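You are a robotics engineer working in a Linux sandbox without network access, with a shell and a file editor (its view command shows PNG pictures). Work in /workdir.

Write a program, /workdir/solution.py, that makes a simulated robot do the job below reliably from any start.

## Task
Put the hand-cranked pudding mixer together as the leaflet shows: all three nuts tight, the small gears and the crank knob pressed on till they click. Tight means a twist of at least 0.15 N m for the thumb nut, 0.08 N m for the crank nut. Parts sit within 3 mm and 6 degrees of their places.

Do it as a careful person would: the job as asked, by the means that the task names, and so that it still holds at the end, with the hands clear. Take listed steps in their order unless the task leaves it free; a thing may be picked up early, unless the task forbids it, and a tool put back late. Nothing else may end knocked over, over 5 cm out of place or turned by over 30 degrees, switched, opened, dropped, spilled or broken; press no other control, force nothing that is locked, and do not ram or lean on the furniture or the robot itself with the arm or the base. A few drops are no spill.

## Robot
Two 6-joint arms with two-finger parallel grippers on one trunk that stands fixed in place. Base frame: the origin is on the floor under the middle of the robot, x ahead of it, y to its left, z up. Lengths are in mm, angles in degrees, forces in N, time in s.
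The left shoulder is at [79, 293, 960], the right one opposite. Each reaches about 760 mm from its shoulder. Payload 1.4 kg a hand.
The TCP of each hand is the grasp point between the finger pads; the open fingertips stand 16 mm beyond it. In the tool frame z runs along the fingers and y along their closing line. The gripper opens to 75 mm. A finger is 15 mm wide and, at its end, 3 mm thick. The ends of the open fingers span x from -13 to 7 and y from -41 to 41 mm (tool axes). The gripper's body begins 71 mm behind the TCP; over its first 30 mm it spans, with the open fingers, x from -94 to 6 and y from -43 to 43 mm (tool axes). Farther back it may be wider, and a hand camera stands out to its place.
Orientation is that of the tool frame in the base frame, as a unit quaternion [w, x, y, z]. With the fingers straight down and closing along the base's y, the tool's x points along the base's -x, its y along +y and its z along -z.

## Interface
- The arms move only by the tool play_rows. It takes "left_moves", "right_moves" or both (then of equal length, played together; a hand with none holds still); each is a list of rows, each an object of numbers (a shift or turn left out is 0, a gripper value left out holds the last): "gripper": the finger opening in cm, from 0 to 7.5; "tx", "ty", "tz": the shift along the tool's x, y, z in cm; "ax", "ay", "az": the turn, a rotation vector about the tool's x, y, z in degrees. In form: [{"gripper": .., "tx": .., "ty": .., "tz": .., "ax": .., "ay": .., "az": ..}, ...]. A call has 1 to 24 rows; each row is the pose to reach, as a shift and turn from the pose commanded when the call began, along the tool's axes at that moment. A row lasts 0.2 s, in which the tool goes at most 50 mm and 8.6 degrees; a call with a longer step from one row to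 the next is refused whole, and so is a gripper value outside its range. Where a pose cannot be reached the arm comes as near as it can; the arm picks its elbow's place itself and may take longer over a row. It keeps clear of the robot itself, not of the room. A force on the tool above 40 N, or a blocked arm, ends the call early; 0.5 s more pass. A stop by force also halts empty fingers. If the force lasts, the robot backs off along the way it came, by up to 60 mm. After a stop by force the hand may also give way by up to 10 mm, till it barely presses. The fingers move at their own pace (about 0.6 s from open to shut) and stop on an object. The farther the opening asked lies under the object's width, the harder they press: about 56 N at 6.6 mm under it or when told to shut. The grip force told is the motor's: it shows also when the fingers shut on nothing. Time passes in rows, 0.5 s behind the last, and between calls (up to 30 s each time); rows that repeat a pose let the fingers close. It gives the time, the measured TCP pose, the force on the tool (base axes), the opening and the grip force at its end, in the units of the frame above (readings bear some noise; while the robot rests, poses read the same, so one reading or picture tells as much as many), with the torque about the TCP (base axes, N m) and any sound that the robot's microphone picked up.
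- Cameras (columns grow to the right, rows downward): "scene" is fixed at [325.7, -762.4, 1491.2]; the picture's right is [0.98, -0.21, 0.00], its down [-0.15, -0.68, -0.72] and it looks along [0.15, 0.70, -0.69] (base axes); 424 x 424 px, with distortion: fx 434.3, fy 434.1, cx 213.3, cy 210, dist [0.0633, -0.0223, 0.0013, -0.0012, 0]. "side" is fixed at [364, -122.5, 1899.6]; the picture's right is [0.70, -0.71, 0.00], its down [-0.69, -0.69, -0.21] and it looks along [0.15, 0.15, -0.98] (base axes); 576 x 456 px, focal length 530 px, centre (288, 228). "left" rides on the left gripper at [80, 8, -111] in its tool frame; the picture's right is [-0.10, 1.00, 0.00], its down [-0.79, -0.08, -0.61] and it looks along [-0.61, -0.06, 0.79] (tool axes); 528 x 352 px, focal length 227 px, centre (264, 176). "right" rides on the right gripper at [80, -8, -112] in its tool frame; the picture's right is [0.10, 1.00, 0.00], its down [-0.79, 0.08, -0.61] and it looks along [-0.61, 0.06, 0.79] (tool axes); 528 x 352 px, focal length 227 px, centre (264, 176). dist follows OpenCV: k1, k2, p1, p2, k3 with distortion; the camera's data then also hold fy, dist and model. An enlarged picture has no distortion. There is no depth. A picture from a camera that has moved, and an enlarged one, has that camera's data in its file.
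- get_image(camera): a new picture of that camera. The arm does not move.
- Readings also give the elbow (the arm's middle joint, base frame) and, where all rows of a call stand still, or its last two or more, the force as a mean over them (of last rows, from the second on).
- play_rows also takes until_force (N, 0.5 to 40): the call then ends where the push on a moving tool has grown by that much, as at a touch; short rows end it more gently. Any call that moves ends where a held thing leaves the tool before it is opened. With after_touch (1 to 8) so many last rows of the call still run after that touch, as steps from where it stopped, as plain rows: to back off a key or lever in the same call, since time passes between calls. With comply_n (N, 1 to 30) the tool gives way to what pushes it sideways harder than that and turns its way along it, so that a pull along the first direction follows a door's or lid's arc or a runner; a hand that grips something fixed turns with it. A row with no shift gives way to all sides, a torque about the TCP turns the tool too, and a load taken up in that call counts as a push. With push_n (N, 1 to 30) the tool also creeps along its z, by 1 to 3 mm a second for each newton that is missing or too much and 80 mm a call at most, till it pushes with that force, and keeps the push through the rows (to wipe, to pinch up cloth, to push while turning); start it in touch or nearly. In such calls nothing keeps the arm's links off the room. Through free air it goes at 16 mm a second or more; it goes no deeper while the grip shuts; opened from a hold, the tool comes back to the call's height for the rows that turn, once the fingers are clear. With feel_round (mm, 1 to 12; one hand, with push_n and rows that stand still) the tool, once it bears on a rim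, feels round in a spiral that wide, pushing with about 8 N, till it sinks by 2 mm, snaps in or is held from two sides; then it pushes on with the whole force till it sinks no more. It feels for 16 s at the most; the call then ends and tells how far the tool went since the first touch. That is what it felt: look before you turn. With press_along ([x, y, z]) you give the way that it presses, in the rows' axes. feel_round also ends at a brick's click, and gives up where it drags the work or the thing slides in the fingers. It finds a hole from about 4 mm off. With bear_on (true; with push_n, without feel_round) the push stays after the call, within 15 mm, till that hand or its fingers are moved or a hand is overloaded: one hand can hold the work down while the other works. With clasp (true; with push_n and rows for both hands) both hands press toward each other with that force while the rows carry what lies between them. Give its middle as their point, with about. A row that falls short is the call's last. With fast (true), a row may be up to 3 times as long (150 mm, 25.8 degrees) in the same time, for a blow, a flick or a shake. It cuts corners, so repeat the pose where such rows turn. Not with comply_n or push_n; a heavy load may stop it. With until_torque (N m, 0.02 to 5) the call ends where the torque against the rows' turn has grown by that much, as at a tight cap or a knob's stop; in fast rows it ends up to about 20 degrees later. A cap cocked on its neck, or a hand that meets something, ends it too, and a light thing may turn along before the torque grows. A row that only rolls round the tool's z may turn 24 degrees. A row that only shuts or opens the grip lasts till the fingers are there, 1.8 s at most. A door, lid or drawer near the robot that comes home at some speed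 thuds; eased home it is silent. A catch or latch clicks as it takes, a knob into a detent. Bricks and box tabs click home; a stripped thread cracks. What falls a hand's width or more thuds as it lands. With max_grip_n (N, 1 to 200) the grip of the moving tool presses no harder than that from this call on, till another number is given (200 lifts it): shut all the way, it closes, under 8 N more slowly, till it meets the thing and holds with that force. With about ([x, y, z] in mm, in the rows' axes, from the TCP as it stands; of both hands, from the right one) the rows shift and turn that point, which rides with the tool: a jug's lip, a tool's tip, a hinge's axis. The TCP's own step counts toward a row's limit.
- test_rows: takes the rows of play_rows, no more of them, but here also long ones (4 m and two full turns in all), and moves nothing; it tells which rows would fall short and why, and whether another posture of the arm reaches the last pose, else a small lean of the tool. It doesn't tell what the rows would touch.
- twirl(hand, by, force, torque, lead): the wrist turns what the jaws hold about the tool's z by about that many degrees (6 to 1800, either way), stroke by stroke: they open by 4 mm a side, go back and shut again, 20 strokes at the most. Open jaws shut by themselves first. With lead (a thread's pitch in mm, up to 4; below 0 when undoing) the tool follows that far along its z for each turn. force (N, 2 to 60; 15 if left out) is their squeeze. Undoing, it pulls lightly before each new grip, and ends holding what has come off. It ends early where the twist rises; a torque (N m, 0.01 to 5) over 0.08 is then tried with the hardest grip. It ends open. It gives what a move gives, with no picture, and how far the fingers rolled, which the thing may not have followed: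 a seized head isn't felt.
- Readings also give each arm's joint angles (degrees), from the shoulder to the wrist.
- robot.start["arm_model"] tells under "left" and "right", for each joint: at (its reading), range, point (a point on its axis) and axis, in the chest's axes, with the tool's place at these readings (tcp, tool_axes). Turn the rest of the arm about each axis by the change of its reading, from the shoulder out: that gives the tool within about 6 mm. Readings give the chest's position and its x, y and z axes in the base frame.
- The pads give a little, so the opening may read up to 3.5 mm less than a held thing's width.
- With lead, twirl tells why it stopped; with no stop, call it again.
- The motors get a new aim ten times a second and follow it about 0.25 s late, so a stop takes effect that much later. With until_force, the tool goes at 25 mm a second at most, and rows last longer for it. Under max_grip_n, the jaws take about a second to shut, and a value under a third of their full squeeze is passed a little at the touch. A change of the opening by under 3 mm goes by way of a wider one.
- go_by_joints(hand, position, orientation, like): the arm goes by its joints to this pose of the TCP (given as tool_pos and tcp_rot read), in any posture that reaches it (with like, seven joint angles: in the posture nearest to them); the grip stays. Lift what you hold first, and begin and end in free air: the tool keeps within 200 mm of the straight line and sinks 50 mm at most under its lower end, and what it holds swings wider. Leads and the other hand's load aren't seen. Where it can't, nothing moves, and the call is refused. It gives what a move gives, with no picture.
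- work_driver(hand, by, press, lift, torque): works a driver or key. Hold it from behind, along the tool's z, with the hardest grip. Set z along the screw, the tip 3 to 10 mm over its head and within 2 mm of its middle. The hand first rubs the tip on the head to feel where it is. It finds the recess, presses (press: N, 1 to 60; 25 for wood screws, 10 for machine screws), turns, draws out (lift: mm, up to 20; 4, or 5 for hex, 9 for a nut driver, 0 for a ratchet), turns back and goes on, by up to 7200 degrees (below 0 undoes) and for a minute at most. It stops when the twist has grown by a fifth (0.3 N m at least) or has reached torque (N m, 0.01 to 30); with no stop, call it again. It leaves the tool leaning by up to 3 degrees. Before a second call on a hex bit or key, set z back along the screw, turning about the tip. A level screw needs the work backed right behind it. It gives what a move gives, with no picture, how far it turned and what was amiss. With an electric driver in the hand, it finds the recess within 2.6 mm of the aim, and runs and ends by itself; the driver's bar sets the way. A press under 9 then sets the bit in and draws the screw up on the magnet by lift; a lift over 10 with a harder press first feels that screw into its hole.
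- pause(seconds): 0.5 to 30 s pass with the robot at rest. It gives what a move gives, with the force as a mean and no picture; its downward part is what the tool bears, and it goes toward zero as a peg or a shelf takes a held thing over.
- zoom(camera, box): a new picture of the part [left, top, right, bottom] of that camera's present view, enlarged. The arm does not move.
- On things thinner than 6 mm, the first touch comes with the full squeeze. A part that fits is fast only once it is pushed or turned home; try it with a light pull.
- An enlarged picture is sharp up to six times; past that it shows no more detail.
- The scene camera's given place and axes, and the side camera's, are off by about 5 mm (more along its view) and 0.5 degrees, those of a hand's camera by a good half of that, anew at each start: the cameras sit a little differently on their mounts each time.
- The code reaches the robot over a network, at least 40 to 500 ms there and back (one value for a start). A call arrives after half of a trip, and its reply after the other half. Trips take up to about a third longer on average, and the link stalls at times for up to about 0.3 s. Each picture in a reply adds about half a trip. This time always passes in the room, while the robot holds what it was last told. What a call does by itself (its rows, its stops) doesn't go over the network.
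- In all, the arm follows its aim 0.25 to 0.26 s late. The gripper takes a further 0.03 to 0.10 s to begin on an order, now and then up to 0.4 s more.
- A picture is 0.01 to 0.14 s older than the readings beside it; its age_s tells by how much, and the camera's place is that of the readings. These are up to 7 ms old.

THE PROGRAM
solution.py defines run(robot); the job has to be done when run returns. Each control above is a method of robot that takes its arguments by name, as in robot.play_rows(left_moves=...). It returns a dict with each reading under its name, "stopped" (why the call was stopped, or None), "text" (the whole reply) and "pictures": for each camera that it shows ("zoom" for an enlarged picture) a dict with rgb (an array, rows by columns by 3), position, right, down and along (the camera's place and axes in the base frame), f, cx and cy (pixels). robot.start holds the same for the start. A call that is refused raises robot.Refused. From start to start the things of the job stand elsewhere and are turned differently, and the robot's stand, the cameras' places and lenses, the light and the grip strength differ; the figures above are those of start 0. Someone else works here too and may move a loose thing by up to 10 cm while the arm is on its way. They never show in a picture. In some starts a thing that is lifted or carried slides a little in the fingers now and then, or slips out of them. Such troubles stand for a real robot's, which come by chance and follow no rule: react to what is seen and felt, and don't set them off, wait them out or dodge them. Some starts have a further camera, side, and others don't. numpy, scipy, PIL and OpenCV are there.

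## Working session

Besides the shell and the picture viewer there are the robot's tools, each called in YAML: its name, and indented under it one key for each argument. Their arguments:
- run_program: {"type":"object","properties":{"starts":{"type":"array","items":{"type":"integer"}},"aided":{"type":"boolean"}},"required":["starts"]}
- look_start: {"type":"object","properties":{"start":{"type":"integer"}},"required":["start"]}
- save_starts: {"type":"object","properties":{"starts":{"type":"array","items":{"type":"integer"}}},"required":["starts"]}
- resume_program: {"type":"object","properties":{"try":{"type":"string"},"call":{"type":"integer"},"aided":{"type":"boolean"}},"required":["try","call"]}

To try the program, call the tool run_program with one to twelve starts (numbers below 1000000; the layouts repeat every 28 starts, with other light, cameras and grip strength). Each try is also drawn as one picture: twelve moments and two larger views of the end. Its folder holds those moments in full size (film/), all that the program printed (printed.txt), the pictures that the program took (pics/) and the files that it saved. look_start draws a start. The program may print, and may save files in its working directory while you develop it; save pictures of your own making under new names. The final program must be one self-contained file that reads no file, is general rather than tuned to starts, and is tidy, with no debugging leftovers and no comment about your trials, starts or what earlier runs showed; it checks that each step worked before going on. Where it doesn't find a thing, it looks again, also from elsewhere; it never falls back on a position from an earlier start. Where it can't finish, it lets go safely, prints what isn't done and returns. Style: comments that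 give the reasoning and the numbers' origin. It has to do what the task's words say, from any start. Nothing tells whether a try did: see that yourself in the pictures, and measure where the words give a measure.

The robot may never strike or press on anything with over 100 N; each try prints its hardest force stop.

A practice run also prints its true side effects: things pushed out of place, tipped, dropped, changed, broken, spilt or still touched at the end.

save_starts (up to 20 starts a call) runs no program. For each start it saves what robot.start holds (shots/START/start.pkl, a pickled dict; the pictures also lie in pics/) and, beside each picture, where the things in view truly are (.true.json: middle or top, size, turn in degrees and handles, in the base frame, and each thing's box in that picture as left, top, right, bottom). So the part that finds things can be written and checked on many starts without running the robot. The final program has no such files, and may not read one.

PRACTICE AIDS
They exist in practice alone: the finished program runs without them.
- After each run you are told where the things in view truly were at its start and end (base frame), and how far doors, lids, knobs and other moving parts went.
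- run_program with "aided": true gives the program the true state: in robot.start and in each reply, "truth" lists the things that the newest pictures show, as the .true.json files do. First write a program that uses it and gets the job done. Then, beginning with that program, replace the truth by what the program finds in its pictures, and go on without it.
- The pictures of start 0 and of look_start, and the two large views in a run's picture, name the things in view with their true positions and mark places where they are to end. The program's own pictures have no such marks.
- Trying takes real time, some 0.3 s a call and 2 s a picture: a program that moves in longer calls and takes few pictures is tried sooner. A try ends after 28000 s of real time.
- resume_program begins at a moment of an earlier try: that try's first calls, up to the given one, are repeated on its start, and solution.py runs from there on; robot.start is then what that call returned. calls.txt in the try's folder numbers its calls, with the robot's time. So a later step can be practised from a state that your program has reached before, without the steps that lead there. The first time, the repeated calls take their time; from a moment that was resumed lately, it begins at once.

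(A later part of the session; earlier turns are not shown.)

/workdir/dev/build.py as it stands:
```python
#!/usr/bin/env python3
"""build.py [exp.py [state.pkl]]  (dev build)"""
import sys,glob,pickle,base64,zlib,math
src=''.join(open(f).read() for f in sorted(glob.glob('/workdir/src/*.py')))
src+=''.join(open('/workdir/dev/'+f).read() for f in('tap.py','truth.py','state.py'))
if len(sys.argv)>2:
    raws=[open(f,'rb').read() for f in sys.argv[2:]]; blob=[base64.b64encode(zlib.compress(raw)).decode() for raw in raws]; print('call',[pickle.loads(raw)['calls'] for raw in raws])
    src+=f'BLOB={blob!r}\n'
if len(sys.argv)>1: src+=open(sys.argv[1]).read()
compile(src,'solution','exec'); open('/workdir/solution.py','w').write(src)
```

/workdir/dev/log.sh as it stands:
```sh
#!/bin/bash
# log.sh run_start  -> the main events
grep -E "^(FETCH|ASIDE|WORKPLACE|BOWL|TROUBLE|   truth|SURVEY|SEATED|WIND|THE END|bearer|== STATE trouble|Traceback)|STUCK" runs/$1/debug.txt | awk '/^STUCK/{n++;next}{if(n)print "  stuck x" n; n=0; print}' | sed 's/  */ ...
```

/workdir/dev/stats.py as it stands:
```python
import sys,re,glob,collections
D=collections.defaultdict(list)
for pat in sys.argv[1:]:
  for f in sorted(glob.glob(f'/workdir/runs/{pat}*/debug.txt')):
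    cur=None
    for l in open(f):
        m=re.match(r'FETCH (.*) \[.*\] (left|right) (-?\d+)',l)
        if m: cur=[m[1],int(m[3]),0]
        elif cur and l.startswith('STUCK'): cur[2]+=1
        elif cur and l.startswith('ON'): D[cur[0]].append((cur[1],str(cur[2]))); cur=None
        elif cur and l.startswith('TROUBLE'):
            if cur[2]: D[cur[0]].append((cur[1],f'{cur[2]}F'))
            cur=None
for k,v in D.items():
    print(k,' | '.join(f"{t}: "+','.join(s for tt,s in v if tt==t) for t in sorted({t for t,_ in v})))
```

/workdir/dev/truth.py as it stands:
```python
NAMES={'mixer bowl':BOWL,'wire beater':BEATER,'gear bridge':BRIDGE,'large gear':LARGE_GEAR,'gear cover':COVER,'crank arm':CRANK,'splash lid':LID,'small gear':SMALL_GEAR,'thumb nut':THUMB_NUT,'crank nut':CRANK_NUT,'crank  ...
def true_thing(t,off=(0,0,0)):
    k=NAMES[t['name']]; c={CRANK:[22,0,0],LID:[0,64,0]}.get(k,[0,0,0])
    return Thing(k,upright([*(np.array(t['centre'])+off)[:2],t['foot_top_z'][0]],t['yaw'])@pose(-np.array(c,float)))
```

```bash
cd /workdir && python3 dev/build.py && grep -c . solution.py
```

```text
2572
```

run_program:
  starts: [29,30,31,33,36,39,40,46]
  aided: true

```text
start 29: the program ran to its end; ended at 1789 s after 1093 calls; force stops 0; side effects: none; picture: runs/042_start29/film.png
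truly, at the start (base frame, mm): mixer bowl middle [583.0, 82.0, 776.0], turned 90.0 degrees; wire beater middle [629.0, -239.0, 776.0], turned -36.0 degrees; wire beater middle [574.0, -316.0, 776.0], turned 151.0 degrees; gear bridge middle [434.0, 408.0, 751.0], turned -100.0 degrees; large gear middle [693.0, -168.0, 737.0], turned 94.0 degrees; gear cover middle [417.0, 118.0, 731.0], turned -75.0 degrees; crank arm middle [444.0, -357.0, 731.0], turned -16.0 degrees; splash lid middle [535.0, 422.0, 738.0], turned -100.0 degrees; splash lid middle [632.0, 405.0, 738.0], turned -100.0 degrees; small gear middle [330.0, -124.0, 728.0], turned 159.0 degrees; small gear middle [320.0, -234.0, 728.0], turned 134.0 degrees; thumb nut middle [513.0, -349.0, 727.0], turned -177.0 degrees; thumb nut middle [457.0, -88.0, 731.0], turned -13.0 degrees; crank nut middle [336.0, 192.0, 726.0], turned 10.0 degrees; crank knob middle [563.0, 266.0, 742.0], turned 1.0 degrees; grey lid tray middle [537.0, 389.0, 726.0], turned -100.0 degrees
truly, at the end (base frame, mm): mixer bowl middle [429.0, 45.0, 776.0], turned 65.0 degrees; wire beater middle [445.0, 77.0, 779.0], turned -11.0 degrees; wire beater middle [414.0, 12.0, 779.0], turned -175.0 degrees; gear bridge middle [429.0, 45.0, 837.0], turned -115.0 degrees; large gear middle [429.0, 45.0, 835.0], turned 124.0 degrees; gear cover middle [428.0, 46.0, 829.0], turned -115.0 degrees; crank arm middle [438.0, 67.0, 854.0], turned 66.0 degrees; splash lid middle [372.0, 73.0, 818.0], turned 65.0 degrees; splash lid middle [488.0, 15.0, 818.0], turned -117.0 degrees; small gear middle [414.0, 12.0, 827.0], turned -115.0 degrees; small gear middle [445.0, 77.0, 827.0], turned 110.0 degrees; thumb nut middle [382.0, -56.0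, 825.0], turned -78.0 degrees; thumb nut middle [476.0, 145.0, 825.0], turned 140.0 degrees; crank nut middle [429.0, 45.0, 860.0], turned -28.0 degrees; crank knob middle [449.0, 91.0, 868.0], turned -50.0 degrees; grey lid tray middle [537.0, 389.0, 726.0], turned -100.0 degrees
The mixer is put together.

start 30: the program ran to its end; ended at 1666 s after 1054 calls; force stops 0; side effects: none; picture: runs/042_start30/film.png
truly, at the start (base frame, mm): mixer bowl middle [549.0, 99.0, 776.0], turned -90.0 degrees; wire beater middle [616.0, -82.0, 772.0], turned -59.0 degrees; wire beater middle [322.0, -326.0, 776.0], turned -131.0 degrees; gear bridge middle [382.0, 428.0, 751.0], turned -85.0 degrees; large gear middle [673.0, -215.0, 737.0], turned -26.0 degrees; gear cover middle [442.0, -217.0, 735.0], turned 117.0 degrees; crank arm middle [591.0, -408.0, 731.0], turned -11.0 degrees; splash lid middle [476.0, 469.0, 738.0], turned -85.0 degrees; splash lid middle [574.0, 477.0, 738.0], turned -85.0 degrees; small gear middle [280.0, -150.0, 728.0], turned 27.0 degrees; small gear middle [375.0, 66.0, 728.0], turned -178.0 degrees; thumb nut middle [570.0, -307.0, 731.0], turned -76.0 degrees; thumb nut middle [308.0, -41.0, 727.0], turned 119.0 degrees; crank nut middle [304.0, 227.0, 726.0], turned 118.0 degrees; crank knob middle [383.0, 146.0, 738.0], turned -130.0 degrees; grey gear tray middle [448.0, -196.0, 732.0], turned -90.0 degrees
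truly, at the end (base frame, mm): mixer bowl middle [425.0, 48.0, 776.0], turned -103.0 degrees; wire beater middle [434.0, 83.0, 779.0], turned -28.0 degrees; wire beater middle [417.0, 13.0, 779.0], turned 17.0 degrees; gear bridge middle [426.0, 48.0, 837.0], turned -103.0 degrees; large gear middle [426.0, 47.0, 835.0], turned 17.0 degrees; gear cover middle [426.0, 47.0, 829.0], turned -104.0 degrees; crank arm middle [432.0, 70.0, 853.0], turned 76.0 degrees; splash lid middle [365.0, 65.0, 818.0], turned 76.0 degrees; splash lid middle [489.0, 31.0, 818.0], turned -105.0 degrees; small gear middle [434.0, 83.0, 827.0], turned 107.0 degrees; small gear middle [417.0, 13.0, 827.0], turned -178.0 degrees; thumb nut middle [400.0, -60.0, 825.0], turned 22.0 degrees; thumb nut middle [451.0, 156.0, 825.0], turned 171.0 degrees; crank nut middle [426.0, 48.0, 860.0], turned 172.0 degrees; crank knob middle [438.0, 96.0, 868.0], turned -53.0 degrees; grey lid tray middle [487.0, 437.0, 726.0], turned -85.0 degrees
The mixer is put together.

start 31: the program ran to its end; ended at 1970 s after 1108 calls; force stops 0; side effects: none; picture: runs/042_start31/film.png
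truly, at the start (base frame, mm): mixer bowl middle [560.0, 86.0, 776.0], turned -92.0 degrees; wire beater middle [307.0, -221.0, 776.0], turned 36.0 degrees; wire beater middle [607.0, -302.0, 772.0], turned 27.0 degrees; gear bridge middle [351.0, 406.0, 751.0], turned -92.0 degrees; large gear middle [375.0, -8.0, 737.0], turned 115.0 degrees; gear cover middle [465.0, -148.0, 735.0], turned 84.0 degrees; crank arm middle [454.0, -262.0, 735.0], turned 175.0 degrees; splash lid middle [449.0, 435.0, 738.0], turned -92.0 degrees; splash lid middle [547.0, 433.0, 738.0], turned -92.0 degrees; small gear middle [286.0, -7.0, 728.0], turned 125.0 degrees; small gear middle [357.0, 172.0, 728.0], turned 10.0 degrees; thumb nut middle [495.0, -353.0, 727.0], turned 65.0 degrees; thumb nut middle [567.0, -99.0, 731.0], turned 117.0 degrees; crank nut middle [351.0, 93.0, 726.0], turned -70.0 degrees; crank knob middle [415.0, 80.0, 738.0], turned -162.0 degrees; grey gear tray middle [448.0, -196.0, 732.0], turned -90.0 degrees
truly, at the end (base frame, mm): mixer bowl middle [430.0, 51.0, 776.0], turned -100.0 degrees; wire beater middle [424.0, 16.0, 779.0], turned 50.0 degrees; wire beater middle [437.0, 87.0, 779.0], turned 65.0 degrees; gear bridge middle [431.0, 51.0, 837.0], turned -100.0 degrees; large gear middle [431.0, 50.0, 835.0], turned 80.0 degrees; gear cover middle [431.0, 51.0, 829.0], turned 80.0 degrees; crank arm middle [427.0, 27.0, 853.0], turned -100.0 degrees; splash lid middle [369.0, 62.0, 818.0], turned 80.0 degrees; splash lid middle [494.0, 38.0, 818.0], turned -101.0 degrees; small gear middle [424.0, 16.0, 827.0], turned 140.0 degrees; small gear middle [437.0, 87.0, 827.0], turned -25.0 degrees; thumb nut middle [411.0, -58.0, 825.0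], turned 147.0 degrees; thumb nut middle [450.0, 161.0, 825.0], turned 129.0 degrees; crank nut middle [431.0, 51.0, 860.0], turned -72.0 degrees; crank knob middle [422.0, 0.0, 868.0], turned 63.0 degrees; grey lid tray middle [456.0, 403.0, 726.0], turned -92.0 degrees
Trying again: the crank arm is not where it was.
Trying again: the crank knob is not where it was.
The mixer is put together.

start 33: the program ran to its end; ended at 2459 s after 1542 calls; force stops 0; side effects: hw grip on the floor; picture: runs/042_start33/film.png
truly, at the start (base frame, mm): mixer bowl middle [540.0, 208.0, 776.0], turned -90.0 degrees; wire beater middle [625.0, -167.0, 772.0], turned 39.0 degrees; wire beater middle [537.0, -288.0, 772.0], turned -15.0 degrees; gear bridge middle [312.0, 511.0, 751.0], turned -90.0 degrees; large gear middle [386.0, 232.0, 737.0], turned 88.0 degrees; gear cover middle [448.0, -51.0, 735.0], turned -90.0 degrees; crank arm middle [446.0, -261.0, 731.0], turned 159.0 degrees; splash lid middle [409.0, 542.0, 738.0], turned -90.0 degrees; splash lid middle [507.0, 542.0, 738.0], turned -90.0 degrees; small gear middle [383.0, -58.0, 732.0], turned 97.0 degrees; small gear middle [400.0, 105.0, 728.0], turned 94.0 degrees; thumb nut middle [360.0, -204.0, 731.0], turned -86.0 degrees; thumb nut middle [300.0, 173.0, 727.0], turned 173.0 degrees; crank nut middle [551.0, 402.0, 730.0], turned 166.0 degrees; crank knob middle [400.0, 288.0, 738.0], turned 33.0 degrees; grey lid tray middle [417.0, 510.0, 726.0], turned -90.0 degrees
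truly, at the end (base frame, mm): mixer bowl middle [466.0, 200.0, 776.0], turned -98.0 degrees; wire beater middle [471.0, 236.0, 779.0], turned 97.0 degrees; wire beater middle [462.0, 165.0, 779.0], turned 52.0 degrees; gear bridge middle [467.0, 200.0, 837.0], turned -98.0 degrees; large gear middle [466.0, 199.0, 835.0], turned -98.0 degrees; gear cover middle [466.0, 199.0, 829.0], turned -98.0 degrees; crank arm middle [463.0, 176.0, 854.0], turned -99.0 degrees; splash lid middle [687.0, 449.0, 766.0], turned 180.0 degrees; splash lid middle [715.0, 378.0, 769.0], turned -150.0 degrees; small gear middle [471.0, 236.0, 827.0], turned -82.0 degrees; small gear middle [462.0, 165.0, 827.0], turned 157.0 degrees; thumb nut middle [452.0, 90.0, 825.0], turned -129.0 degrees; thumb nut middle [481.0, 310.0, 825.0], turned -124.0 degrees; crank nut middle [467.0, 200.0, 860.0], turned 52.0 degrees; crank knob middle [-45.0, 306.0, 11.0], turned 168.0 degrees
Trying again: the small gear is not where it was.
Trying again: no hand can take the small gear.
Trying again: the bowl is not where it was.
Trying again: the crank nut is not where it was.
Trying again: the crank knob is not where it was.
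Giving up: a crank knob is not to be found. Not fitted: crank knob, splash lid.

start 36: the program ran to its end; ended at 2135 s after 1256 calls; force stops 0; side effects: none; picture: runs/042_start36/film.png
truly, at the start (base frame, mm): mixer bowl middle [548.0, 44.0, 776.0], turned -90.0 degrees; wire beater middle [690.0, -293.0, 772.0], turned 150.0 degrees; wire beater middle [284.0, -270.0, 772.0], turned -146.0 degrees; gear bridge middle [339.0, 329.0, 751.0], turned -86.0 degrees; large gear middle [646.0, -195.0, 737.0], turned 177.0 degrees; gear cover middle [443.0, -297.0, 735.0], turned 83.0 degrees; crank arm middle [453.0, -410.0, 731.0], turned 171.0 degrees; splash lid middle [434.0, 368.0, 738.0], turned -86.0 degrees; splash lid middle [532.0, 376.0, 738.0], turned -86.0 degrees; small gear middle [619.0, -261.0, 728.0], turned 17.0 degrees; small gear middle [375.0, -368.0, 732.0], turned 88.0 degrees; thumb nut middle [302.0, -4.0, 727.0], turned 70.0 degrees; thumb nut middle [361.0, -438.0, 727.0], turned 99.0 degrees; crank nut middle [324.0, 53.0, 726.0], turned 33.0 degrees; crank knob middle [400.0, -43.0, 738.0], turned -13.0 degrees; grey gear tray middle [448.0, -246.0, 732.0], turned -90.0 degrees
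truly, at the end (base frame, mm): mixer bowl middle [394.0, 102.0, 776.0], turned -138.0 degrees; wire beater middle [421.0, 126.0, 779.0], turned 162.0 degrees; wire beater middle [368.0, 78.0, 779.0], turned -169.0 degrees; gear bridge middle [394.0, 103.0, 837.0], turned -138.0 degrees; large gear middle [394.0, 103.0, 835.0], turned -138.0 degrees; gear cover middle [395.0, 103.0, 829.0], turned -138.0 degrees; crank arm middle [376.0, 87.0, 853.0], turned -138.0 degrees; splash lid middle [439.0, 55.0, 818.0], turned -137.0 degrees; splash lid middle [351.0, 148.0, 818.0], turned 43.0 degrees; small gear middle [421.0, 126.0, 827.0], turned 88.0 degrees; small gear middle [368.0, 78.0, 827.0], turned 117.0 degrees; thumb nut middle [476.0, 177.0, 825.0], turned 25.0 degrees; thumb nut middle [312.0, 28.0, 825.0], turned 125.0 degrees; crank nut middle [394.0, 103.0, 860.0], turned 1.0 degrees; crank knob middle [356.0, 69.0, 868.0], turned 61.0 degrees; grey lid tray middle [444.0, 351.0, 726.0], turned -88.0 degrees
Trying again: the bowl is not where it was.
Trying again: the cover is not where it was.
The mixer is put together.

start 39: the program ran to its end; ended at 2121 s after 1126 calls; force stops 0; side effects: none; picture: runs/042_start39/film.png
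truly, at the start (base frame, mm): mixer bowl middle [602.0, 29.0, 776.0], turned -172.0 degrees; wire beater middle [457.0, -275.0, 776.0], turned 3.0 degrees; wire beater middle [718.0, -202.0, 772.0], turned 113.0 degrees; gear bridge middle [477.0, 379.0, 751.0], turned -95.0 degrees; large gear middle [404.0, -13.0, 737.0], turned -36.0 degrees; gear cover middle [548.0, -201.0, 735.0], turned -90.0 degrees; crank arm middle [587.0, -409.0, 731.0], turned 24.0 degrees; splash lid middle [576.0, 402.0, 738.0], turned -95.0 degrees; splash lid middle [674.0, 393.0, 738.0], turned -95.0 degrees; small gear middle [466.0, -415.0, 728.0], turned 61.0 degrees; small gear middle [380.0, -73.0, 728.0], turned 81.0 degrees; thumb nut middle [474.0, -172.0, 731.0], turned 46.0 degrees; thumb nut middle [417.0, -143.0, 731.0], turned 25.0 degrees; crank nut middle [384.0, 339.0, 726.0], turned -130.0 degrees; crank knob middle [433.0, 131.0, 738.0], turned -80.0 degrees; grey gear tray middle [548.0, -246.0, 732.0], turned -90.0 degrees
truly, at the end (base frame, mm): mixer bowl middle [474.0, 122.0, 776.0], turned -137.0 degrees; wire beater middle [448.0, 98.0, 779.0], turned 43.0 degrees; wire beater middle [501.0, 147.0, 779.0], turned 163.0 degrees; gear bridge middle [474.0, 123.0, 837.0], turned -137.0 degrees; large gear middle [474.0, 123.0, 835.0], turned -137.0 degrees; gear cover middle [474.0, 123.0, 829.0], turned -137.0 degrees; crank arm middle [457.0, 106.0, 854.0], turned -135.0 degrees; splash lid middle [430.0, 167.0, 818.0], turned 43.0 degrees; splash lid middle [519.0, 74.0, 818.0], turned -137.0 degrees; small gear middle [501.0, 147.0, 827.0], turned 73.0 degrees; small gear middle [448.0, 98.0, 827.0], turned 102.0 degrees; thumb nut middle [393.0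, 47.0, 825.0], turned 106.0 degrees; thumb nut middle [556.0, 198.0, 825.0], turned -2.0 degrees; crank nut middle [474.0, 123.0, 860.0], turned 88.0 degrees; crank knob middle [438.0, 87.0, 868.0], turned -175.0 degrees
Trying again: the large gear is not where it was.
The mixer is put together.

start 40: the program ran to its end; ended at 1873 s after 1095 calls; force stops 0; side effects: none; picture: runs/042_start40/film.png
truly, at the start (base frame, mm): mixer bowl middle [641.0, 50.0, 776.0], turned -89.0 degrees; wire beater middle [483.0, -36.0, 772.0], turned 100.0 degrees; wire beater middle [377.0, -423.0, 772.0], turned 27.0 degrees; gear bridge middle [464.0, 353.0, 751.0], turned -87.0 degrees; large gear middle [562.0, -334.0, 741.0], turned -134.0 degrees; gear cover middle [385.0, 35.0, 731.0], turned -94.0 degrees; crank arm middle [461.0, -450.0, 731.0], turned -75.0 degrees; splash lid middle [563.0, 407.0, 739.0], turned 92.0 degrees; splash lid middle [657.0, 396.0, 738.0], turned -87.0 degrees; small gear middle [453.0, 151.0, 728.0], turned -115.0 degrees; small gear middle [484.0, -201.0, 732.0], turned 17.0 degrees; thumb nut middle [632.0, -412.0, 727.0], turned -149.0 degrees; thumb nut middle [516.0, -156.0, 731.0], turned -103.0 degrees; crank nut middle [499.0, 170.0, 726.0], turned -172.0 degrees; crank knob middle [493.0, 22.0, 738.0], turned 74.0 degrees; grey gear tray middle [548.0, -246.0, 732.0], turned -90.0 degrees
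truly, at the end (base frame, mm): mixer bowl middle [476.0, -13.0, 776.0], turned -95.0 degrees; wire beater middle [473.0, -49.0, 779.0], turned 10.0 degrees; wire beater middle [479.0, 22.0, 779.0], turned 85.0 degrees; gear bridge middle [475.0, -14.0, 837.0], turned -95.0 degrees; large gear middle [475.0, -14.0, 835.0], turned -95.0 degrees; gear cover middle [475.0, -14.0, 829.0], turned -95.0 degrees; crank arm middle [477.0, 10.0, 853.0], turned 86.0 degrees; splash lid middle [413.0, -8.0, 818.0], turned 85.0 degrees; splash lid middle [540.0, -19.0, 818.0], turned -95.0 degrees; small gear middle [479.0, 22.0, 827.0], turned 70.0 degrees; small gear middle [473.0, -49.0, 827.0], turned -5.0 degrees; thumb nut middle [486.0, 97.0, 825.0], turned -125.0 degrees; thumb nut middle [466.0, -124.0, 825.0], turned -73.0 degrees; crank nut middle [475.0, -14.0, 860.0], turned 177.0 degrees; crank knob middle [479.0, 37.0, 868.0], turned -32.0 degrees
Trying again: the cover is not where it was.
The mixer is put together.

start 46: the program ran to its end; ended at 1641 s after 1083 calls; force stops 0; side effects: none; picture: runs/042_start46/film.png
truly, at the start (base frame, mm): mixer bowl middle [598.0, 194.0, 776.0], turned -90.0 degrees; wire beater middle [568.0, -322.0, 772.0], turned 87.0 degrees; wire beater middle [447.0, -258.0, 772.0], turned 100.0 degrees; gear bridge middle [399.0, 537.0, 751.0], turned -101.0 degrees; large gear middle [468.0, -92.0, 741.0], turned -131.0 degrees; gear cover middle [354.0, 224.0, 731.0], turned 101.0 degrees; crank arm middle [392.0, 6.0, 735.0], turned 177.0 degrees; splash lid middle [500.0, 549.0, 738.0], turned -101.0 degrees; splash lid middle [596.0, 530.0, 738.0], turned -101.0 degrees; small gear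 middle [496.0, -32.0, 732.0], turned 86.0 degrees; small gear middle [715.0, -43.0, 728.0], turned 67.0 degrees; thumb nut middle [542.0, -193.0, 731.0], turned -63.0 degrees; thumb nut middle [381.0, -139.0, 731.0], turned -167.0 degrees; crank nut middle [443.0, 217.0, 726.0], turned 59.0 degrees; crank knob middle [456.0, 309.0, 738.0], turned 150.0 degrees; grey gear tray middle [498.0, -96.0, 732.0], turned -90.0 degrees
truly, at the end (base frame, mm): mixer bowl middle [414.0, 124.0, 776.0], turned -113.0 degrees; wire beater middle [400.0, 91.0, 779.0], turned 142.0 degrees; wire beater middle [428.0, 157.0, 779.0], turned 127.0 degrees; gear bridge middle [413.0, 124.0, 837.0], turned -113.0 degrees; large gear middle [413.0, 123.0, 835.0], turned -114.0 degrees; gear cover middle [414.0, 124.0, 829.0], turned 68.0 degrees; crank arm middle [404.0, 101.0, 853.0], turned -113.0 degrees; splash lid middle [475.0, 99.0, 818.0], turned -112.0 degrees; splash lid middle [355.0, 148.0, 818.0], turned 67.0 degrees; small gear middle [400.0, 91.0, 827.0], turned 112.0 degrees; small gear middle [428.0, 157.0, 827.0], turned -143.0 degrees; thumb nut middle [457.0, 226.0, 825.0], turned -35.0 degrees; thumb nut middle [371.0, 21.0, 825.0], turned -163.0 degrees; crank nut middle [413.0, 124.0, 860.0], turned 175.0 degrees; crank knob middle [393.0, 77.0, 868.0], turned 98.0 degrees; grey lid tray middle [502.0, 518.0, 726.0], turned -101.0 degrees
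Trying again: the left arm was stopped on its way: stopped in row 8 (left hand): the held thing left the tool; the commanded pose is now the measured one.
The mixer is put together.
```

```bash
cd /workdir; python3 dev/stats.py 042; dev/log.sh 042_start33 230
```

```text
beater 0: 0 | 20: 0,0,0,0,0,0 | 30: 0,0,0,0,0 | 38: 0,0 | 45: 0,0
bridge 0: 0,0,0,0,0,0,0 | 20: 0
thumb nut 0: 0,0,0,0,0,0,0,0,0,0 | 30: 0,0 | 38: 0,0 | 45: 0 | 53: 0
small gear 0: 1,0,0,2,0,0,0,0,0,0,0,0 | 10: 0 | 20: 0,0 | 30: 0
large gear 0: 0,0,0 | 20: 0 | 30: 0,0 | 38: 0 | 45: 1
cover 0: 0,0,0 | 10: 0 | 20: 0,0 | 30: 0,1
crank arm 0: 0,0,0,0 | 20: 0,0,1,0
crank nut 0: 0,0,0,0,0,0,0 | 20: 0
crank knob 0: 1,0,0,0,0,0 | 30: 0
splash lid 0: 0,0,0,0,0,1,0,0,0 | 10: 0 | 20: 0,0 | 30: 0 | 38: 0
SURVEY off: ['tray (6, 0)'] missing []
WORKPLACE 4.4 [538. 207. 720.] [418. 132. 720.] 60 ['large gear', 'small gear']
ASIDE large gear [383. 231. 720.] left 0 0 1.2 [420. 420. 724.] 163
ASIDE small gear [398. 104. 720.] left 0 0 1.3 [280. 80. 720.] 4
BOWL [13.27 -4.13 0.88 -0.01 -0.12 -3.22]
FETCH beater [536. -288. 720.] right 30 2.5 0.0
SEATED beater 0.74 [1.43 -0.52 -0.87 -0.06 -0.3 -0.37] true [0.5 -0.2 0.] y-90 t0
FETCH beater [624. -168. 720.] right 38 3.7 0.2
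SEATED beater 0.68 [1.85 -0.33 -0.69 -0.06 -0.59 -0.1] true [0.1 -0.5 0.] y-1 t0
FETCH bridge [311. 511. 724.] left 0 0.1 0.0
SEATED bridge 0.77 [-0.89 0.03 0.39 -0.82 -0.03 0.08] true [-0.8 -0.5 0.] y-180 t0
FETCH thumb nut [357. -205. 724.] right 0 0.4 0.0
SEATED thumb nut 0.78 [0.27 -0.35 -0.07 -0.02 0.08 -0.11] true [0.3 1.2 0.] y-91 t0
WIND left 0 220
FETCH thumb nut [297. 172. 720.] left 53 5.1 0.0
SEATED thumb nut 0.81 [0.1 0.14 -0.05 0.23 -0.06 3.57] true [-0.3 1.2 0.] y175 t0
WIND left 0 220
FETCH small gear [381. -59. 724.] left 0 0.6 0.2
SEATED small gear 0.56 [0.99 -0.16 -0.28 0.19 0.38 0.07] true [0.2 -0.1 0.5] y90 t0
FETCH small gear [280. 81. 720.] left 0 4.1 0.3
TROUBLE the small gear is not where it was
== STATE trouble1 call 574 t 1485
 truth: mixer bowl [434.0, 133.0, 776.0] y-129.0 t0; small gear [457.0, 161.0, 827.0] y-114.0 t0; small gear [326.0, 149.0, 728.0] y97.0 t0
SURVEY off: ['bowl (0, -39)', 'tray (131, -1)', 'tray (124, 0)', 'splash lid (76, -1)', 'cover (128, 0)', 'bridge (130, -1)', 'splash lid (132, 0)', 'beater (130, -1)', 'beater (63, 45)', 'crank nut (132, 0)', 'thumb nut (130, 0)'
TROUBLE no hand can take the small gear
== STATE trouble2 call 592 t 1525
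 truth: mixer bowl [434.0, 133.0, 776.0] y-129.0 t0
WORKPLACE 5.8 [432. 134. 720.] [462. 209. 720.] 81 ['crank knob']
ASIDE crank knob [397. 288. 720.] left 0 0 0.9 [340. 460. 724.] -15
BOWL [2.75 -8.89 0.33 0.27 -0.17 1.55]
FETCH small gear [323. 151. 720.] left 0 0.6 0.2
SEATED small gear 0.72 [-0.05 -0.21 0.03 -0.03 0.08 0.23] true [-0.3 0.4 0.5] y90 t0
FETCH large gear [420. 420. 724.] left 0 1.1 1.1
SEATED large gear 0.72 [0.04 -0.29 -1.18 -0.02 0.38 0.1] true [-1. -0.1 -0.] y60 t0
FETCH cover [444. -52. 724.] left 10 3.9 0.4
SEATED cover 0.81 [-0.41 0.48 -0.98 -0.25 0.03 -0.11] true [-1. -0.1 -0.5] y-180 t0
bearer 0.77 [0.31 -0.5 -0.09 -0.44 0.06 -0.65]
ASIDE crank arm [466. -270. 720.] right 0 0 1.9 [291. 120. 720.] -67
FETCH crank arm [291. 118. 722.] left 0 0.5 0.4
SEATED crank arm 0.68 [-1.23 0.51 -1.13 0.28 -0.55 -0.35] true [-2.3 0.7 -0.] y0 t2
FETCH crank nut [550. 403. 724.] left 0 2.8 0.0
TROUBLE the bowl is not where it was
== STATE trouble3 call 818 t 2020
 truth: mixer bowl [467.0, 200.0, 776.0] y-97.0 t0; splash lid [635.0, 430.0, 786.0] y170.0 t30; splash lid [661.0, 339.0, 772.0] y-136.0 t30; crank nut [474.0, 206.0, 881.0] y52.0 t1; crank knob [-45.0, 306.0, 11.0] y168.0 t81; g
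FETCH crank nut [458. 427. 722.] left 10 0.9 0.0
TROUBLE the crank nut is not where it was
== STATE trouble4 call 833 t 2089
 truth: mixer bowl [467.0, 200.0, 776.0] y-97.0 t0; splash lid [683.0, 444.0, 763.0] y-179.0 t16; splash lid [739.0, 342.0, 773.0] y-116.0 t16; crank nut [457.0, 446.0, 726.0] y82.0 t0; crank knob [-45.0, 306.0, 11.0] y168.0 t81; 
SURVEY off: ['bowl (0, -7)', 'tray (76, -1)', 'tray (68, 0)', 'splash lid (23, 0)', 'cover (72, 0)', 'bridge (73, 0)', 'splash lid (77, 0)', 'beater (74, 0)', 'beater (73, 0)', 'thumb nut (73, 0)', 'small gear (72, 0)', 'crank kno
ASIDE crank nut [456. 447. 720.] left -12 1 6.0 [340. 100. 720.] 143
FETCH crank nut [340. 100. 722.] left 0 1.7 0.0
SEATED crank nut 0.83 [0.89 -0.2 0.45 0.69 0.26 0.44] true [-1. -0.1 0.] y-149 t0
WIND left 0 220
bearer 0.61 [0.83 -0.83 -0.31 0.01 0.4 -2.05]
FETCH crank knob [339. 460. 724.] left 0 0.2 0.2
TROUBLE the crank knob is not where it was
== STATE trouble5 call 1002 t 2488
 truth: mixer bowl [466.0, 200.0, 776.0] y-98.0 t0; splash lid [687.0, 449.0, 766.0] y180.0 t16; splash lid [715.0, 378.0, 769.0] y-150.0 t16; crank knob [-45.0, 306.0, 11.0] y168.0 t81; grey lid tray [647.0, 335.0, 779.0] y180.0 
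SURVEY off: ['bowl (0, -8)', 'tray (75, -1)', 'tray (68, 0)', 'splash lid (23, 0)', 'cover (72, -1)', 'bridge (73, -1)', 'splash lid (76, 0)', 'beater (74, 0)', 'beater (73, -1)', 'thumb nut (73, 0)', 'small gear (72, -1)', 'large
SURVEY off: ['bowl (0, -8)', 'tray (76, -1)', 'tray (68, 0)', 'splash lid (23, 0)', 'cover (72, -1)', 'bridge (73, -1)', 'splash lid (76, 0)', 'beater (74, -1)', 'beater (72, -1)', 'thumb nut (74, 0)', 'small gear (73, -1)', 'larg
THE END ['crank knob', 'splash lid']
```

View /workdir/runs/042_start33/film.png

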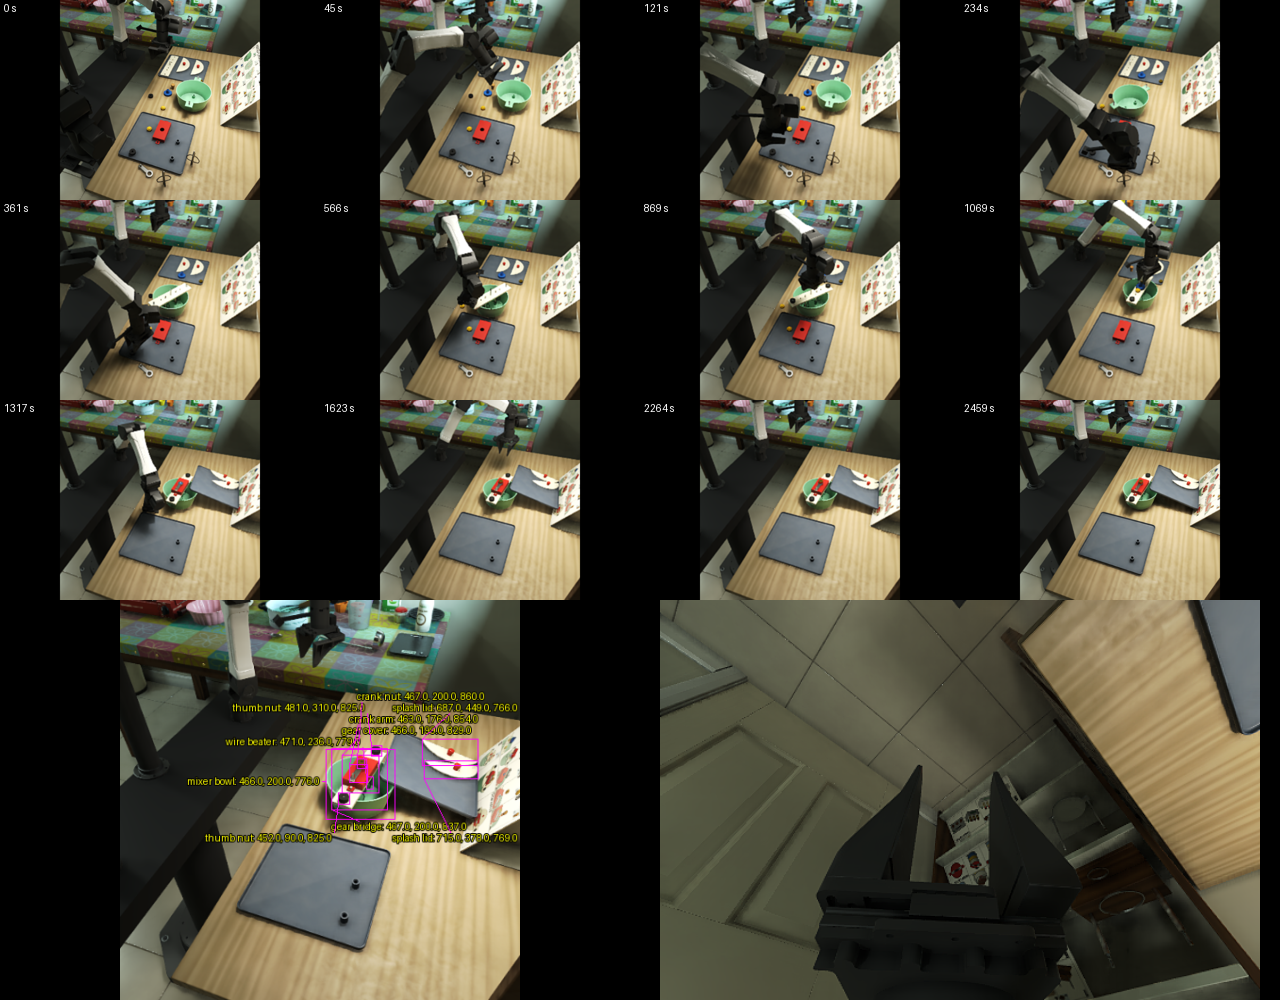

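```bash
cd /workdir; ls; ls runs | tail -20; wc -l src/*.py; cat dev/log.sh; cat dev/build.py
```

```text
dev
pics
runs
shots
solution.py
src
start0
038_start44
039_start34
039_start37
039_start42
039_start44
040_start42
041_start0
041_start13
041_start2
041_start6
041_start7
041_start9
042_start29
042_start30
042_start31
042_start33
042_start36
042_start39
042_start40
042_start46
    98 src/10_math.py
   169 src/20_shape.py
    51 src/25_hand.py
   298 src/27_parts.py
   257 src/30_view.py
    81 src/40_kin.py
   254 src/50_arm.py
   131 src/60_room.py
   195 src/65_plan.py
   140 src/68_detect.py
   397 src/70_sight.py
   364 src/80_hands.py
   449 src/85_mixer.py
    20 src/90_run.py
  2904 total
#!/bin/bash
# log.sh run_start  -> the main events
grep -E "^(FETCH|ASIDE|WORKPLACE|BOWL|TROUBLE|   truth|SURVEY|SEATED|WIND|THE END|bearer|== STATE trouble|Traceback)|STUCK" runs/$1/debug.txt | awk '/^STUCK/{n++;next}{if(n)print "  stuck x" n; n=0; print}' | sed 's/  */ /g; s/\[ /[/g; s/ \]/]/g' | cut -c1-${2:-200}
#!/usr/bin/env python3
"""build.py [exp.py [state.pkl]]  (dev build)"""
import sys,glob,pickle,base64,zlib,math
src=''.join(open(f).read() for f in sorted(glob.glob('/workdir/src/*.py')))
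src+=''.join(open('/workdir/dev/'+f).read() for f in('tap.py','truth.py','state.py'))
if len(sys.argv)>2:
    raws=[open(f,'rb').read() for f in sys.argv[2:]]; blob=[base64.b64encode(zlib.compress(raw)).decode() for raw in raws]; print('call',[pickle.loads(raw)['calls'] for raw in raws])
    src+=f'BLOB={blob!r}\n'
if len(sys.argv)>1: src+=open(sys.argv[1]).read()
compile(src,'solution','exec'); open('/workdir/solution.py','w').write(src)
```

```bash
cd /workdir; ls runs/042_start33 runs/042_start33/pics | head -60; grep -n "crank nut\|crank_nut" runs/042_start33/debug.txt | head -40
```

```text
runs/042_start33:
calls.txt
debug.txt
film
film.png
pics
printed.txt
solution.py
state_beater0.pkl
state_beater1.pkl
state_bridge0.pkl
state_cover0.pkl
state_crankarm0.pkl
state_cranknut0.pkl
state_cranknut1t.pkl
state_largegear0.pkl
state_smallgear0.pkl
state_smallgear1.pkl
state_surveyed.pkl
state_thumbnut0.pkl
state_thumbnut1.pkl
state_thumbnut1t.pkl
state_thumbnut2t.pkl
state_trouble1.pkl
state_trouble2.pkl
state_trouble3.pkl
state_trouble4.pkl
state_trouble5.pkl

runs/042_start33/pics:
000_left.json
000_left.png
000_right.json
000_right.png
000_scene.json
000_scene.png
000_side.json
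000_side.png
004_scene.json
004_scene.png
005_side.json
005_side.png
007_left.json
007_left.png
008_zoom.json
008_zoom.png
012_left.json
012_left.png
013_zoom.json
013_zoom.png
017_left.json
017_left.png
018_zoom.json
018_zoom.png
021_left.json
021_left.png
022_zoom.json
022_zoom.png
026_left.json
026_left.png
28:  seen crank nut 0.67 [550. 403. 724.] -4 
333:SURVEY off: ['bowl (0, -39)', 'tray (131, -1)', 'tray (124, 0)', 'splash lid (76, -1)', 'cover (128, 0)', 'bridge (130, -1)', 'splash lid (132, 0)', 'beater (130, -1)', 'beater (63, 45)', 'crank nut (132, 0)', 'thumb nut (130, 0)', 'small gear (129, 0)', 'crank knob (130, 0)', 'large gear (130, 0)', 'crank arm (131, -1)', 'thumb nut (100, 0)', 'small gear (68, 1)'] missing []
486:FETCH crank nut [550. 403. 724.] left 0 2.8 0.0
487:look crank nut 0.86 [ 1.4  -3.21  0.99  0.14  0.17 -0.34]
489:look crank nut 0.86 [ 0.15 -0.63 -0.23 -0.02  0.08 -0.12]
498:   truth: mixer bowl [467.0, 200.0, 776.0] y-97.0 t0; splash lid [635.0, 430.0, 786.0] y170.0 t30; splash lid [661.0, 339.0, 772.0] y-136.0 t30; crank nut [474.0, 206.0, 881.0] y52.0 t1; crank knob [-45.0, 306.0, 11.0] y168.0 t81; grey lid tray [579.0, 324.0, 806.0] y170.0 t30
501:look crank nut 0.77 [-1.05  8.3  -2.01 -0.02 -0.1  -5.26]
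503:FETCH crank nut [458. 427. 722.] left 10 0.9 0.0
504:look crank nut 0.1 [ 9.24  8.84 -1.02  0.15 -0.03 -6.5 ]
505:TROUBLE the crank nut is not where it was
507:   truth: mixer bowl [467.0, 200.0, 776.0] y-97.0 t0; splash lid [683.0, 444.0, 763.0] y-179.0 t16; splash lid [739.0, 342.0, 773.0] y-116.0 t16; crank nut [457.0, 446.0, 726.0] y82.0 t0; crank knob [-45.0, 306.0, 11.0] y168.0 t81; grey lid tray [646.0, 330.0, 781.0] y-179.0 t16
509:examine crank nut [456. 445. 724.] 0.54
510:EXAMINED crank nut 1 0.54 at [456. 447. 720.] y-127 l1 true [457.0, 446.0, 726.0] y82.0 t0
512:SURVEY off: ['bowl (0, -7)', 'tray (76, -1)', 'tray (68, 0)', 'splash lid (23, 0)', 'cover (72, 0)', 'bridge (73, 0)', 'splash lid (77, 0)', 'beater (74, 0)', 'beater (73, 0)', 'thumb nut (73, 0)', 'small gear (72, 0)', 'crank knob (75, 0)', 'large gear (72, -1)', 'crank arm (73, 0)', 'thumb nut (73, 0)', 'small gear (72, 0)', 'crank nut (56, 0)'] missing []
513:ASIDE crank nut [456. 447. 720.] left -12 1 6.0 [340. 100. 720.] 143
514:look crank nut 0.76 [-0.72 -2.51  1.44 -0.3   1.24 -0.73]
516:look crank nut 0.84 [ 0.35 -0.83 -0.19  0.15 -0.02  0.14]
520:look crank nut 0.83 [-0.21  0.22  2.37  0.07 -0.16  0.25]
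521:FETCH crank nut [340. 100. 722.] left 0 1.7 0.0
522:look crank nut 0.72 [-0.28 -0.95 -0.81  0.07  0.04 -0.33]
524:look crank nut 0.71 [ 0.15  0.01 -0.09  0.08  0.01  0.05]
539:ON crank nut 0
541:SEATED crank nut 0.83 [ 0.89 -0.2   0.45  0.69  0.26  0.44] true [-1.  -0.1  0. ] y-149 t0
545:look crank nut 0.89 [ 0.53 -0.55  1.01 -0.19  0.22  0.29]
548:look crank nut 0.88 [ 0.32 -0.77  0.08 -0.12  0.05 -0.23]
552:look crank nut 0.87 [ 0.62 -0.59 -0.1  -0.04 -0.    1.9 ]
556:look crank nut 0.87 [ 0.69 -0.49  0.07 -0.03  0.07  1.02]
560:look crank nut 0.88 [ 0.26 -0.79 -0.64 -0.04  0.03 -1.35]
564:look crank nut 0.88 [ 0.7  -0.45  0.63  0.05  0.15  6.44]
568:look crank nut 0.88 [ 0.87 -0.47 -0.24 -0.    0.24  3.62]
572:look crank nut 0.88 [ 0.24 -0.24 -0.13  0.01  0.18  0.89]
576:look crank nut 0.87 [ 0.46 -0.48  0.33 -0.09  0.52 -0.86]
580:look crank nut 0.87 [ 1.22 -0.59  0.51  0.05 -0.15  5.87]
584:look crank nut 0.89 [ 0.56 -0.5  -0.36  0.    0.32  6.64]
588:look crank nut 0.88 [ 0.54 -0.44 -0.12 -0.02 -0.05 -4.24]
592:look crank nut 0.88 [ 0.55 -0.37  0.1   0.02 -0.04  0.04]
619:SURVEY off: ['bowl (0, -8)', 'tray (75, -1)', 'tray (68, 0)', 'splash lid (23, 0)', 'cover (72, -1)', 'bridge (73, -1)', 'splash lid (76, 0)', 'beater (74, 0)', 'beater (73, -1)', 'thumb nut (73, 0)', 'small gear (72, -1)', 'large gear (72, -1)', 'crank arm (73, -3)', 'thumb nut (72, 0)', 'small gear (72, 0)', 'crank nut (65, 0)'] missing ['crank knob']
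631:SURVEY off: ['bowl (0, -8)', 'tray (76, -1)', 'tray (68, 0)', 'splash lid (23, 0)', 'cover (72, -1)', 'bridge (73, -1)', 'splash lid (76, 0)', 'beater (74, -1)', 'beater (72, -1)', 'thumb nut (74, 0)', 'small gear (73, -1)', 'large gear (72, -1)', 'crank arm (73, -3)', 'thumb nut (71, 0)', 'small gear (72, 0)', 'crank nut (65, 0)'] missing ['crank knob']
643:FINAL crank nut [ 0.1 -1.  -1.1] y-170 t0
```

```bash
cd /workdir; sed -n 484,512p runs/042_start33/debug.txt | cut -c1-400; sed -n 795,822p runs/042_start33/calls.txt | cut -c1-260; ls runs/042_start33/pics | grep png | awk -F_ '$1>=790 && $1<=825'
```

```text
SEATED crank arm 0.68 [-1.23  0.51 -1.13  0.28 -0.55 -0.35] true [-2.3  0.7 -0. ] y0 t2
== STATE crankarm0 call 802 t 1965
FETCH crank nut [550. 403. 724.] left 0 2.8 0.0
look crank nut 0.86 [ 1.4  -3.21  0.99  0.14  0.17 -0.34]
down [ 0.78 -1.24  0.21  0.13  0.11 -0.14]
look crank nut 0.86 [ 0.15 -0.63 -0.23 -0.02  0.08 -0.12]
shut [ 1.03 -0.87  0.25 -0.11  0.21  1.32] 25.2 51.9
held 0.81 [ 1.31  1.53  0.29 -0.29  0.08  2.25] 25.2
   >> 813 play_rows heard: thud, thud
held 0.66 [ 0.11  0.16  0.18  1.09 -0.05  1.77] 25.8
mixer 0 0.32 [-5.2  -4.03 -4.32 -0.71  0.82 -0.77] 716.7 True
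mixer 12 0.34 [-4.96 -3.83 -4.5   0.13  0.64 -0.53] 716.6 True
TROUBLE the bowl is not where it was
== STATE trouble3 call 818 t 2020
   truth: mixer bowl [467.0, 200.0, 776.0] y-97.0 t0; splash lid [635.0, 430.0, 786.0] y170.0 t30; splash lid [661.0, 339.0, 772.0] y-136.0 t30; crank nut [474.0, 206.0, 881.0] y52.0 t1; crank knob [-45.0, 306.0, 11.0] y168.0 t81; grey lid tray [579.0, 324.0, 806.0] y170.0 t30
held 0.59 [-0.02 -1.62 -0.05 -1.27  0.34 -1.19] 22.3
put [-0.72 -1.48  1.22 -0.45  0.43 -0.04] [-2.8  2.7 12.6]
look crank nut 0.77 [-1.05  8.3  -2.01 -0.02 -0.1  -5.26]
mixer 12 0.43 [ 0.2  -2.49 -0.84  0.04 -0.06 -0.13] 720.2 True
FETCH crank nut [458. 427. 722.] left 10 0.9 0.0
look crank nut 0.1 [ 9.24  8.84 -1.02  0.15 -0.03 -6.5 ]
TROUBLE the crank nut is not where it was
== STATE trouble4 call 833 t 2089
   truth: mixer bowl [467.0, 200.0, 776.0] y-97.0 t0; splash lid [683.0, 444.0, 763.0] y-179.0 t16; splash lid [739.0, 342.0, 773.0] y-116.0 t16; crank nut [457.0, 446.0, 726.0] y82.0 t0; crank knob [-45.0, 306.0, 11.0] y168.0 t81; grey lid tray [646.0, 330.0, 781.0] y-179.0 t16
mixer 12 0.55 [-0.2   0.35  0.37  0.02 -0.03  0.13] 720.6 True
examine crank nut [456. 445. 724.] 0.54
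EXAMINED crank nut 1 0.54 at [456. 447. 720.] y-127 l1 true [457.0, 446.0, 726.0] y82.0 t0
== STATE surveyed call 851 t 2130
SURVEY off: ['bowl (0, -7)', 'tray (76, -1)', 'tray (68, 0)', 'splash lid (23, 0)', 'cover (72, 0)', 'bridge (73, 0)', 'splash lid (77, 0)', 'beater (74, 0)', 'beater (73, 0)', 'thumb nut (73, 0)', 'small gear (72, 0)', 'crank knob (75, 0)', 'large gear (72, -1)', 'crank arm (73, 0)', 'thumb nut (73, 0)', 'small gear (72, 0)', 'crank nut (56, 0)'] missing []
795 1203.6 s zoom
796 1205.0 s play_rows
797 1205.1 s get_image
798 1205.1 s zoom
799 1206.5 s play_rows
800 1207.9 s play_rows
801 1207.9 s get_image
802 1208.1 s zoom
803 1213.9 s play_rows
804 1217.7 s play_rows
805 1219.0 s play_rows
806 1219.1 s zoom
807 1220.5 s play_rows
808 1221.6 s play_rows
809 1221.7 s zoom
810 1227.5 s play_rows
811 1228.5 s play_rows
812 1228.5 s zoom
813 1234.2 s play_rows
814 1235.7 s play_rows
815 1237.1 s play_rows
816 1238.5 s play_rows
817 1238.6 s get_image
818 1238.6 s zoom
819 1240.3 s pause
820 1241.2 s play_rows
821 1241.3 s zoom
822 1245.7 s play_rows
790_zoom.png
794_zoom.png
798_zoom.png
801_zoom.png
809_zoom.png
814_zoom.png
817_zoom.png
822_zoom.png
```

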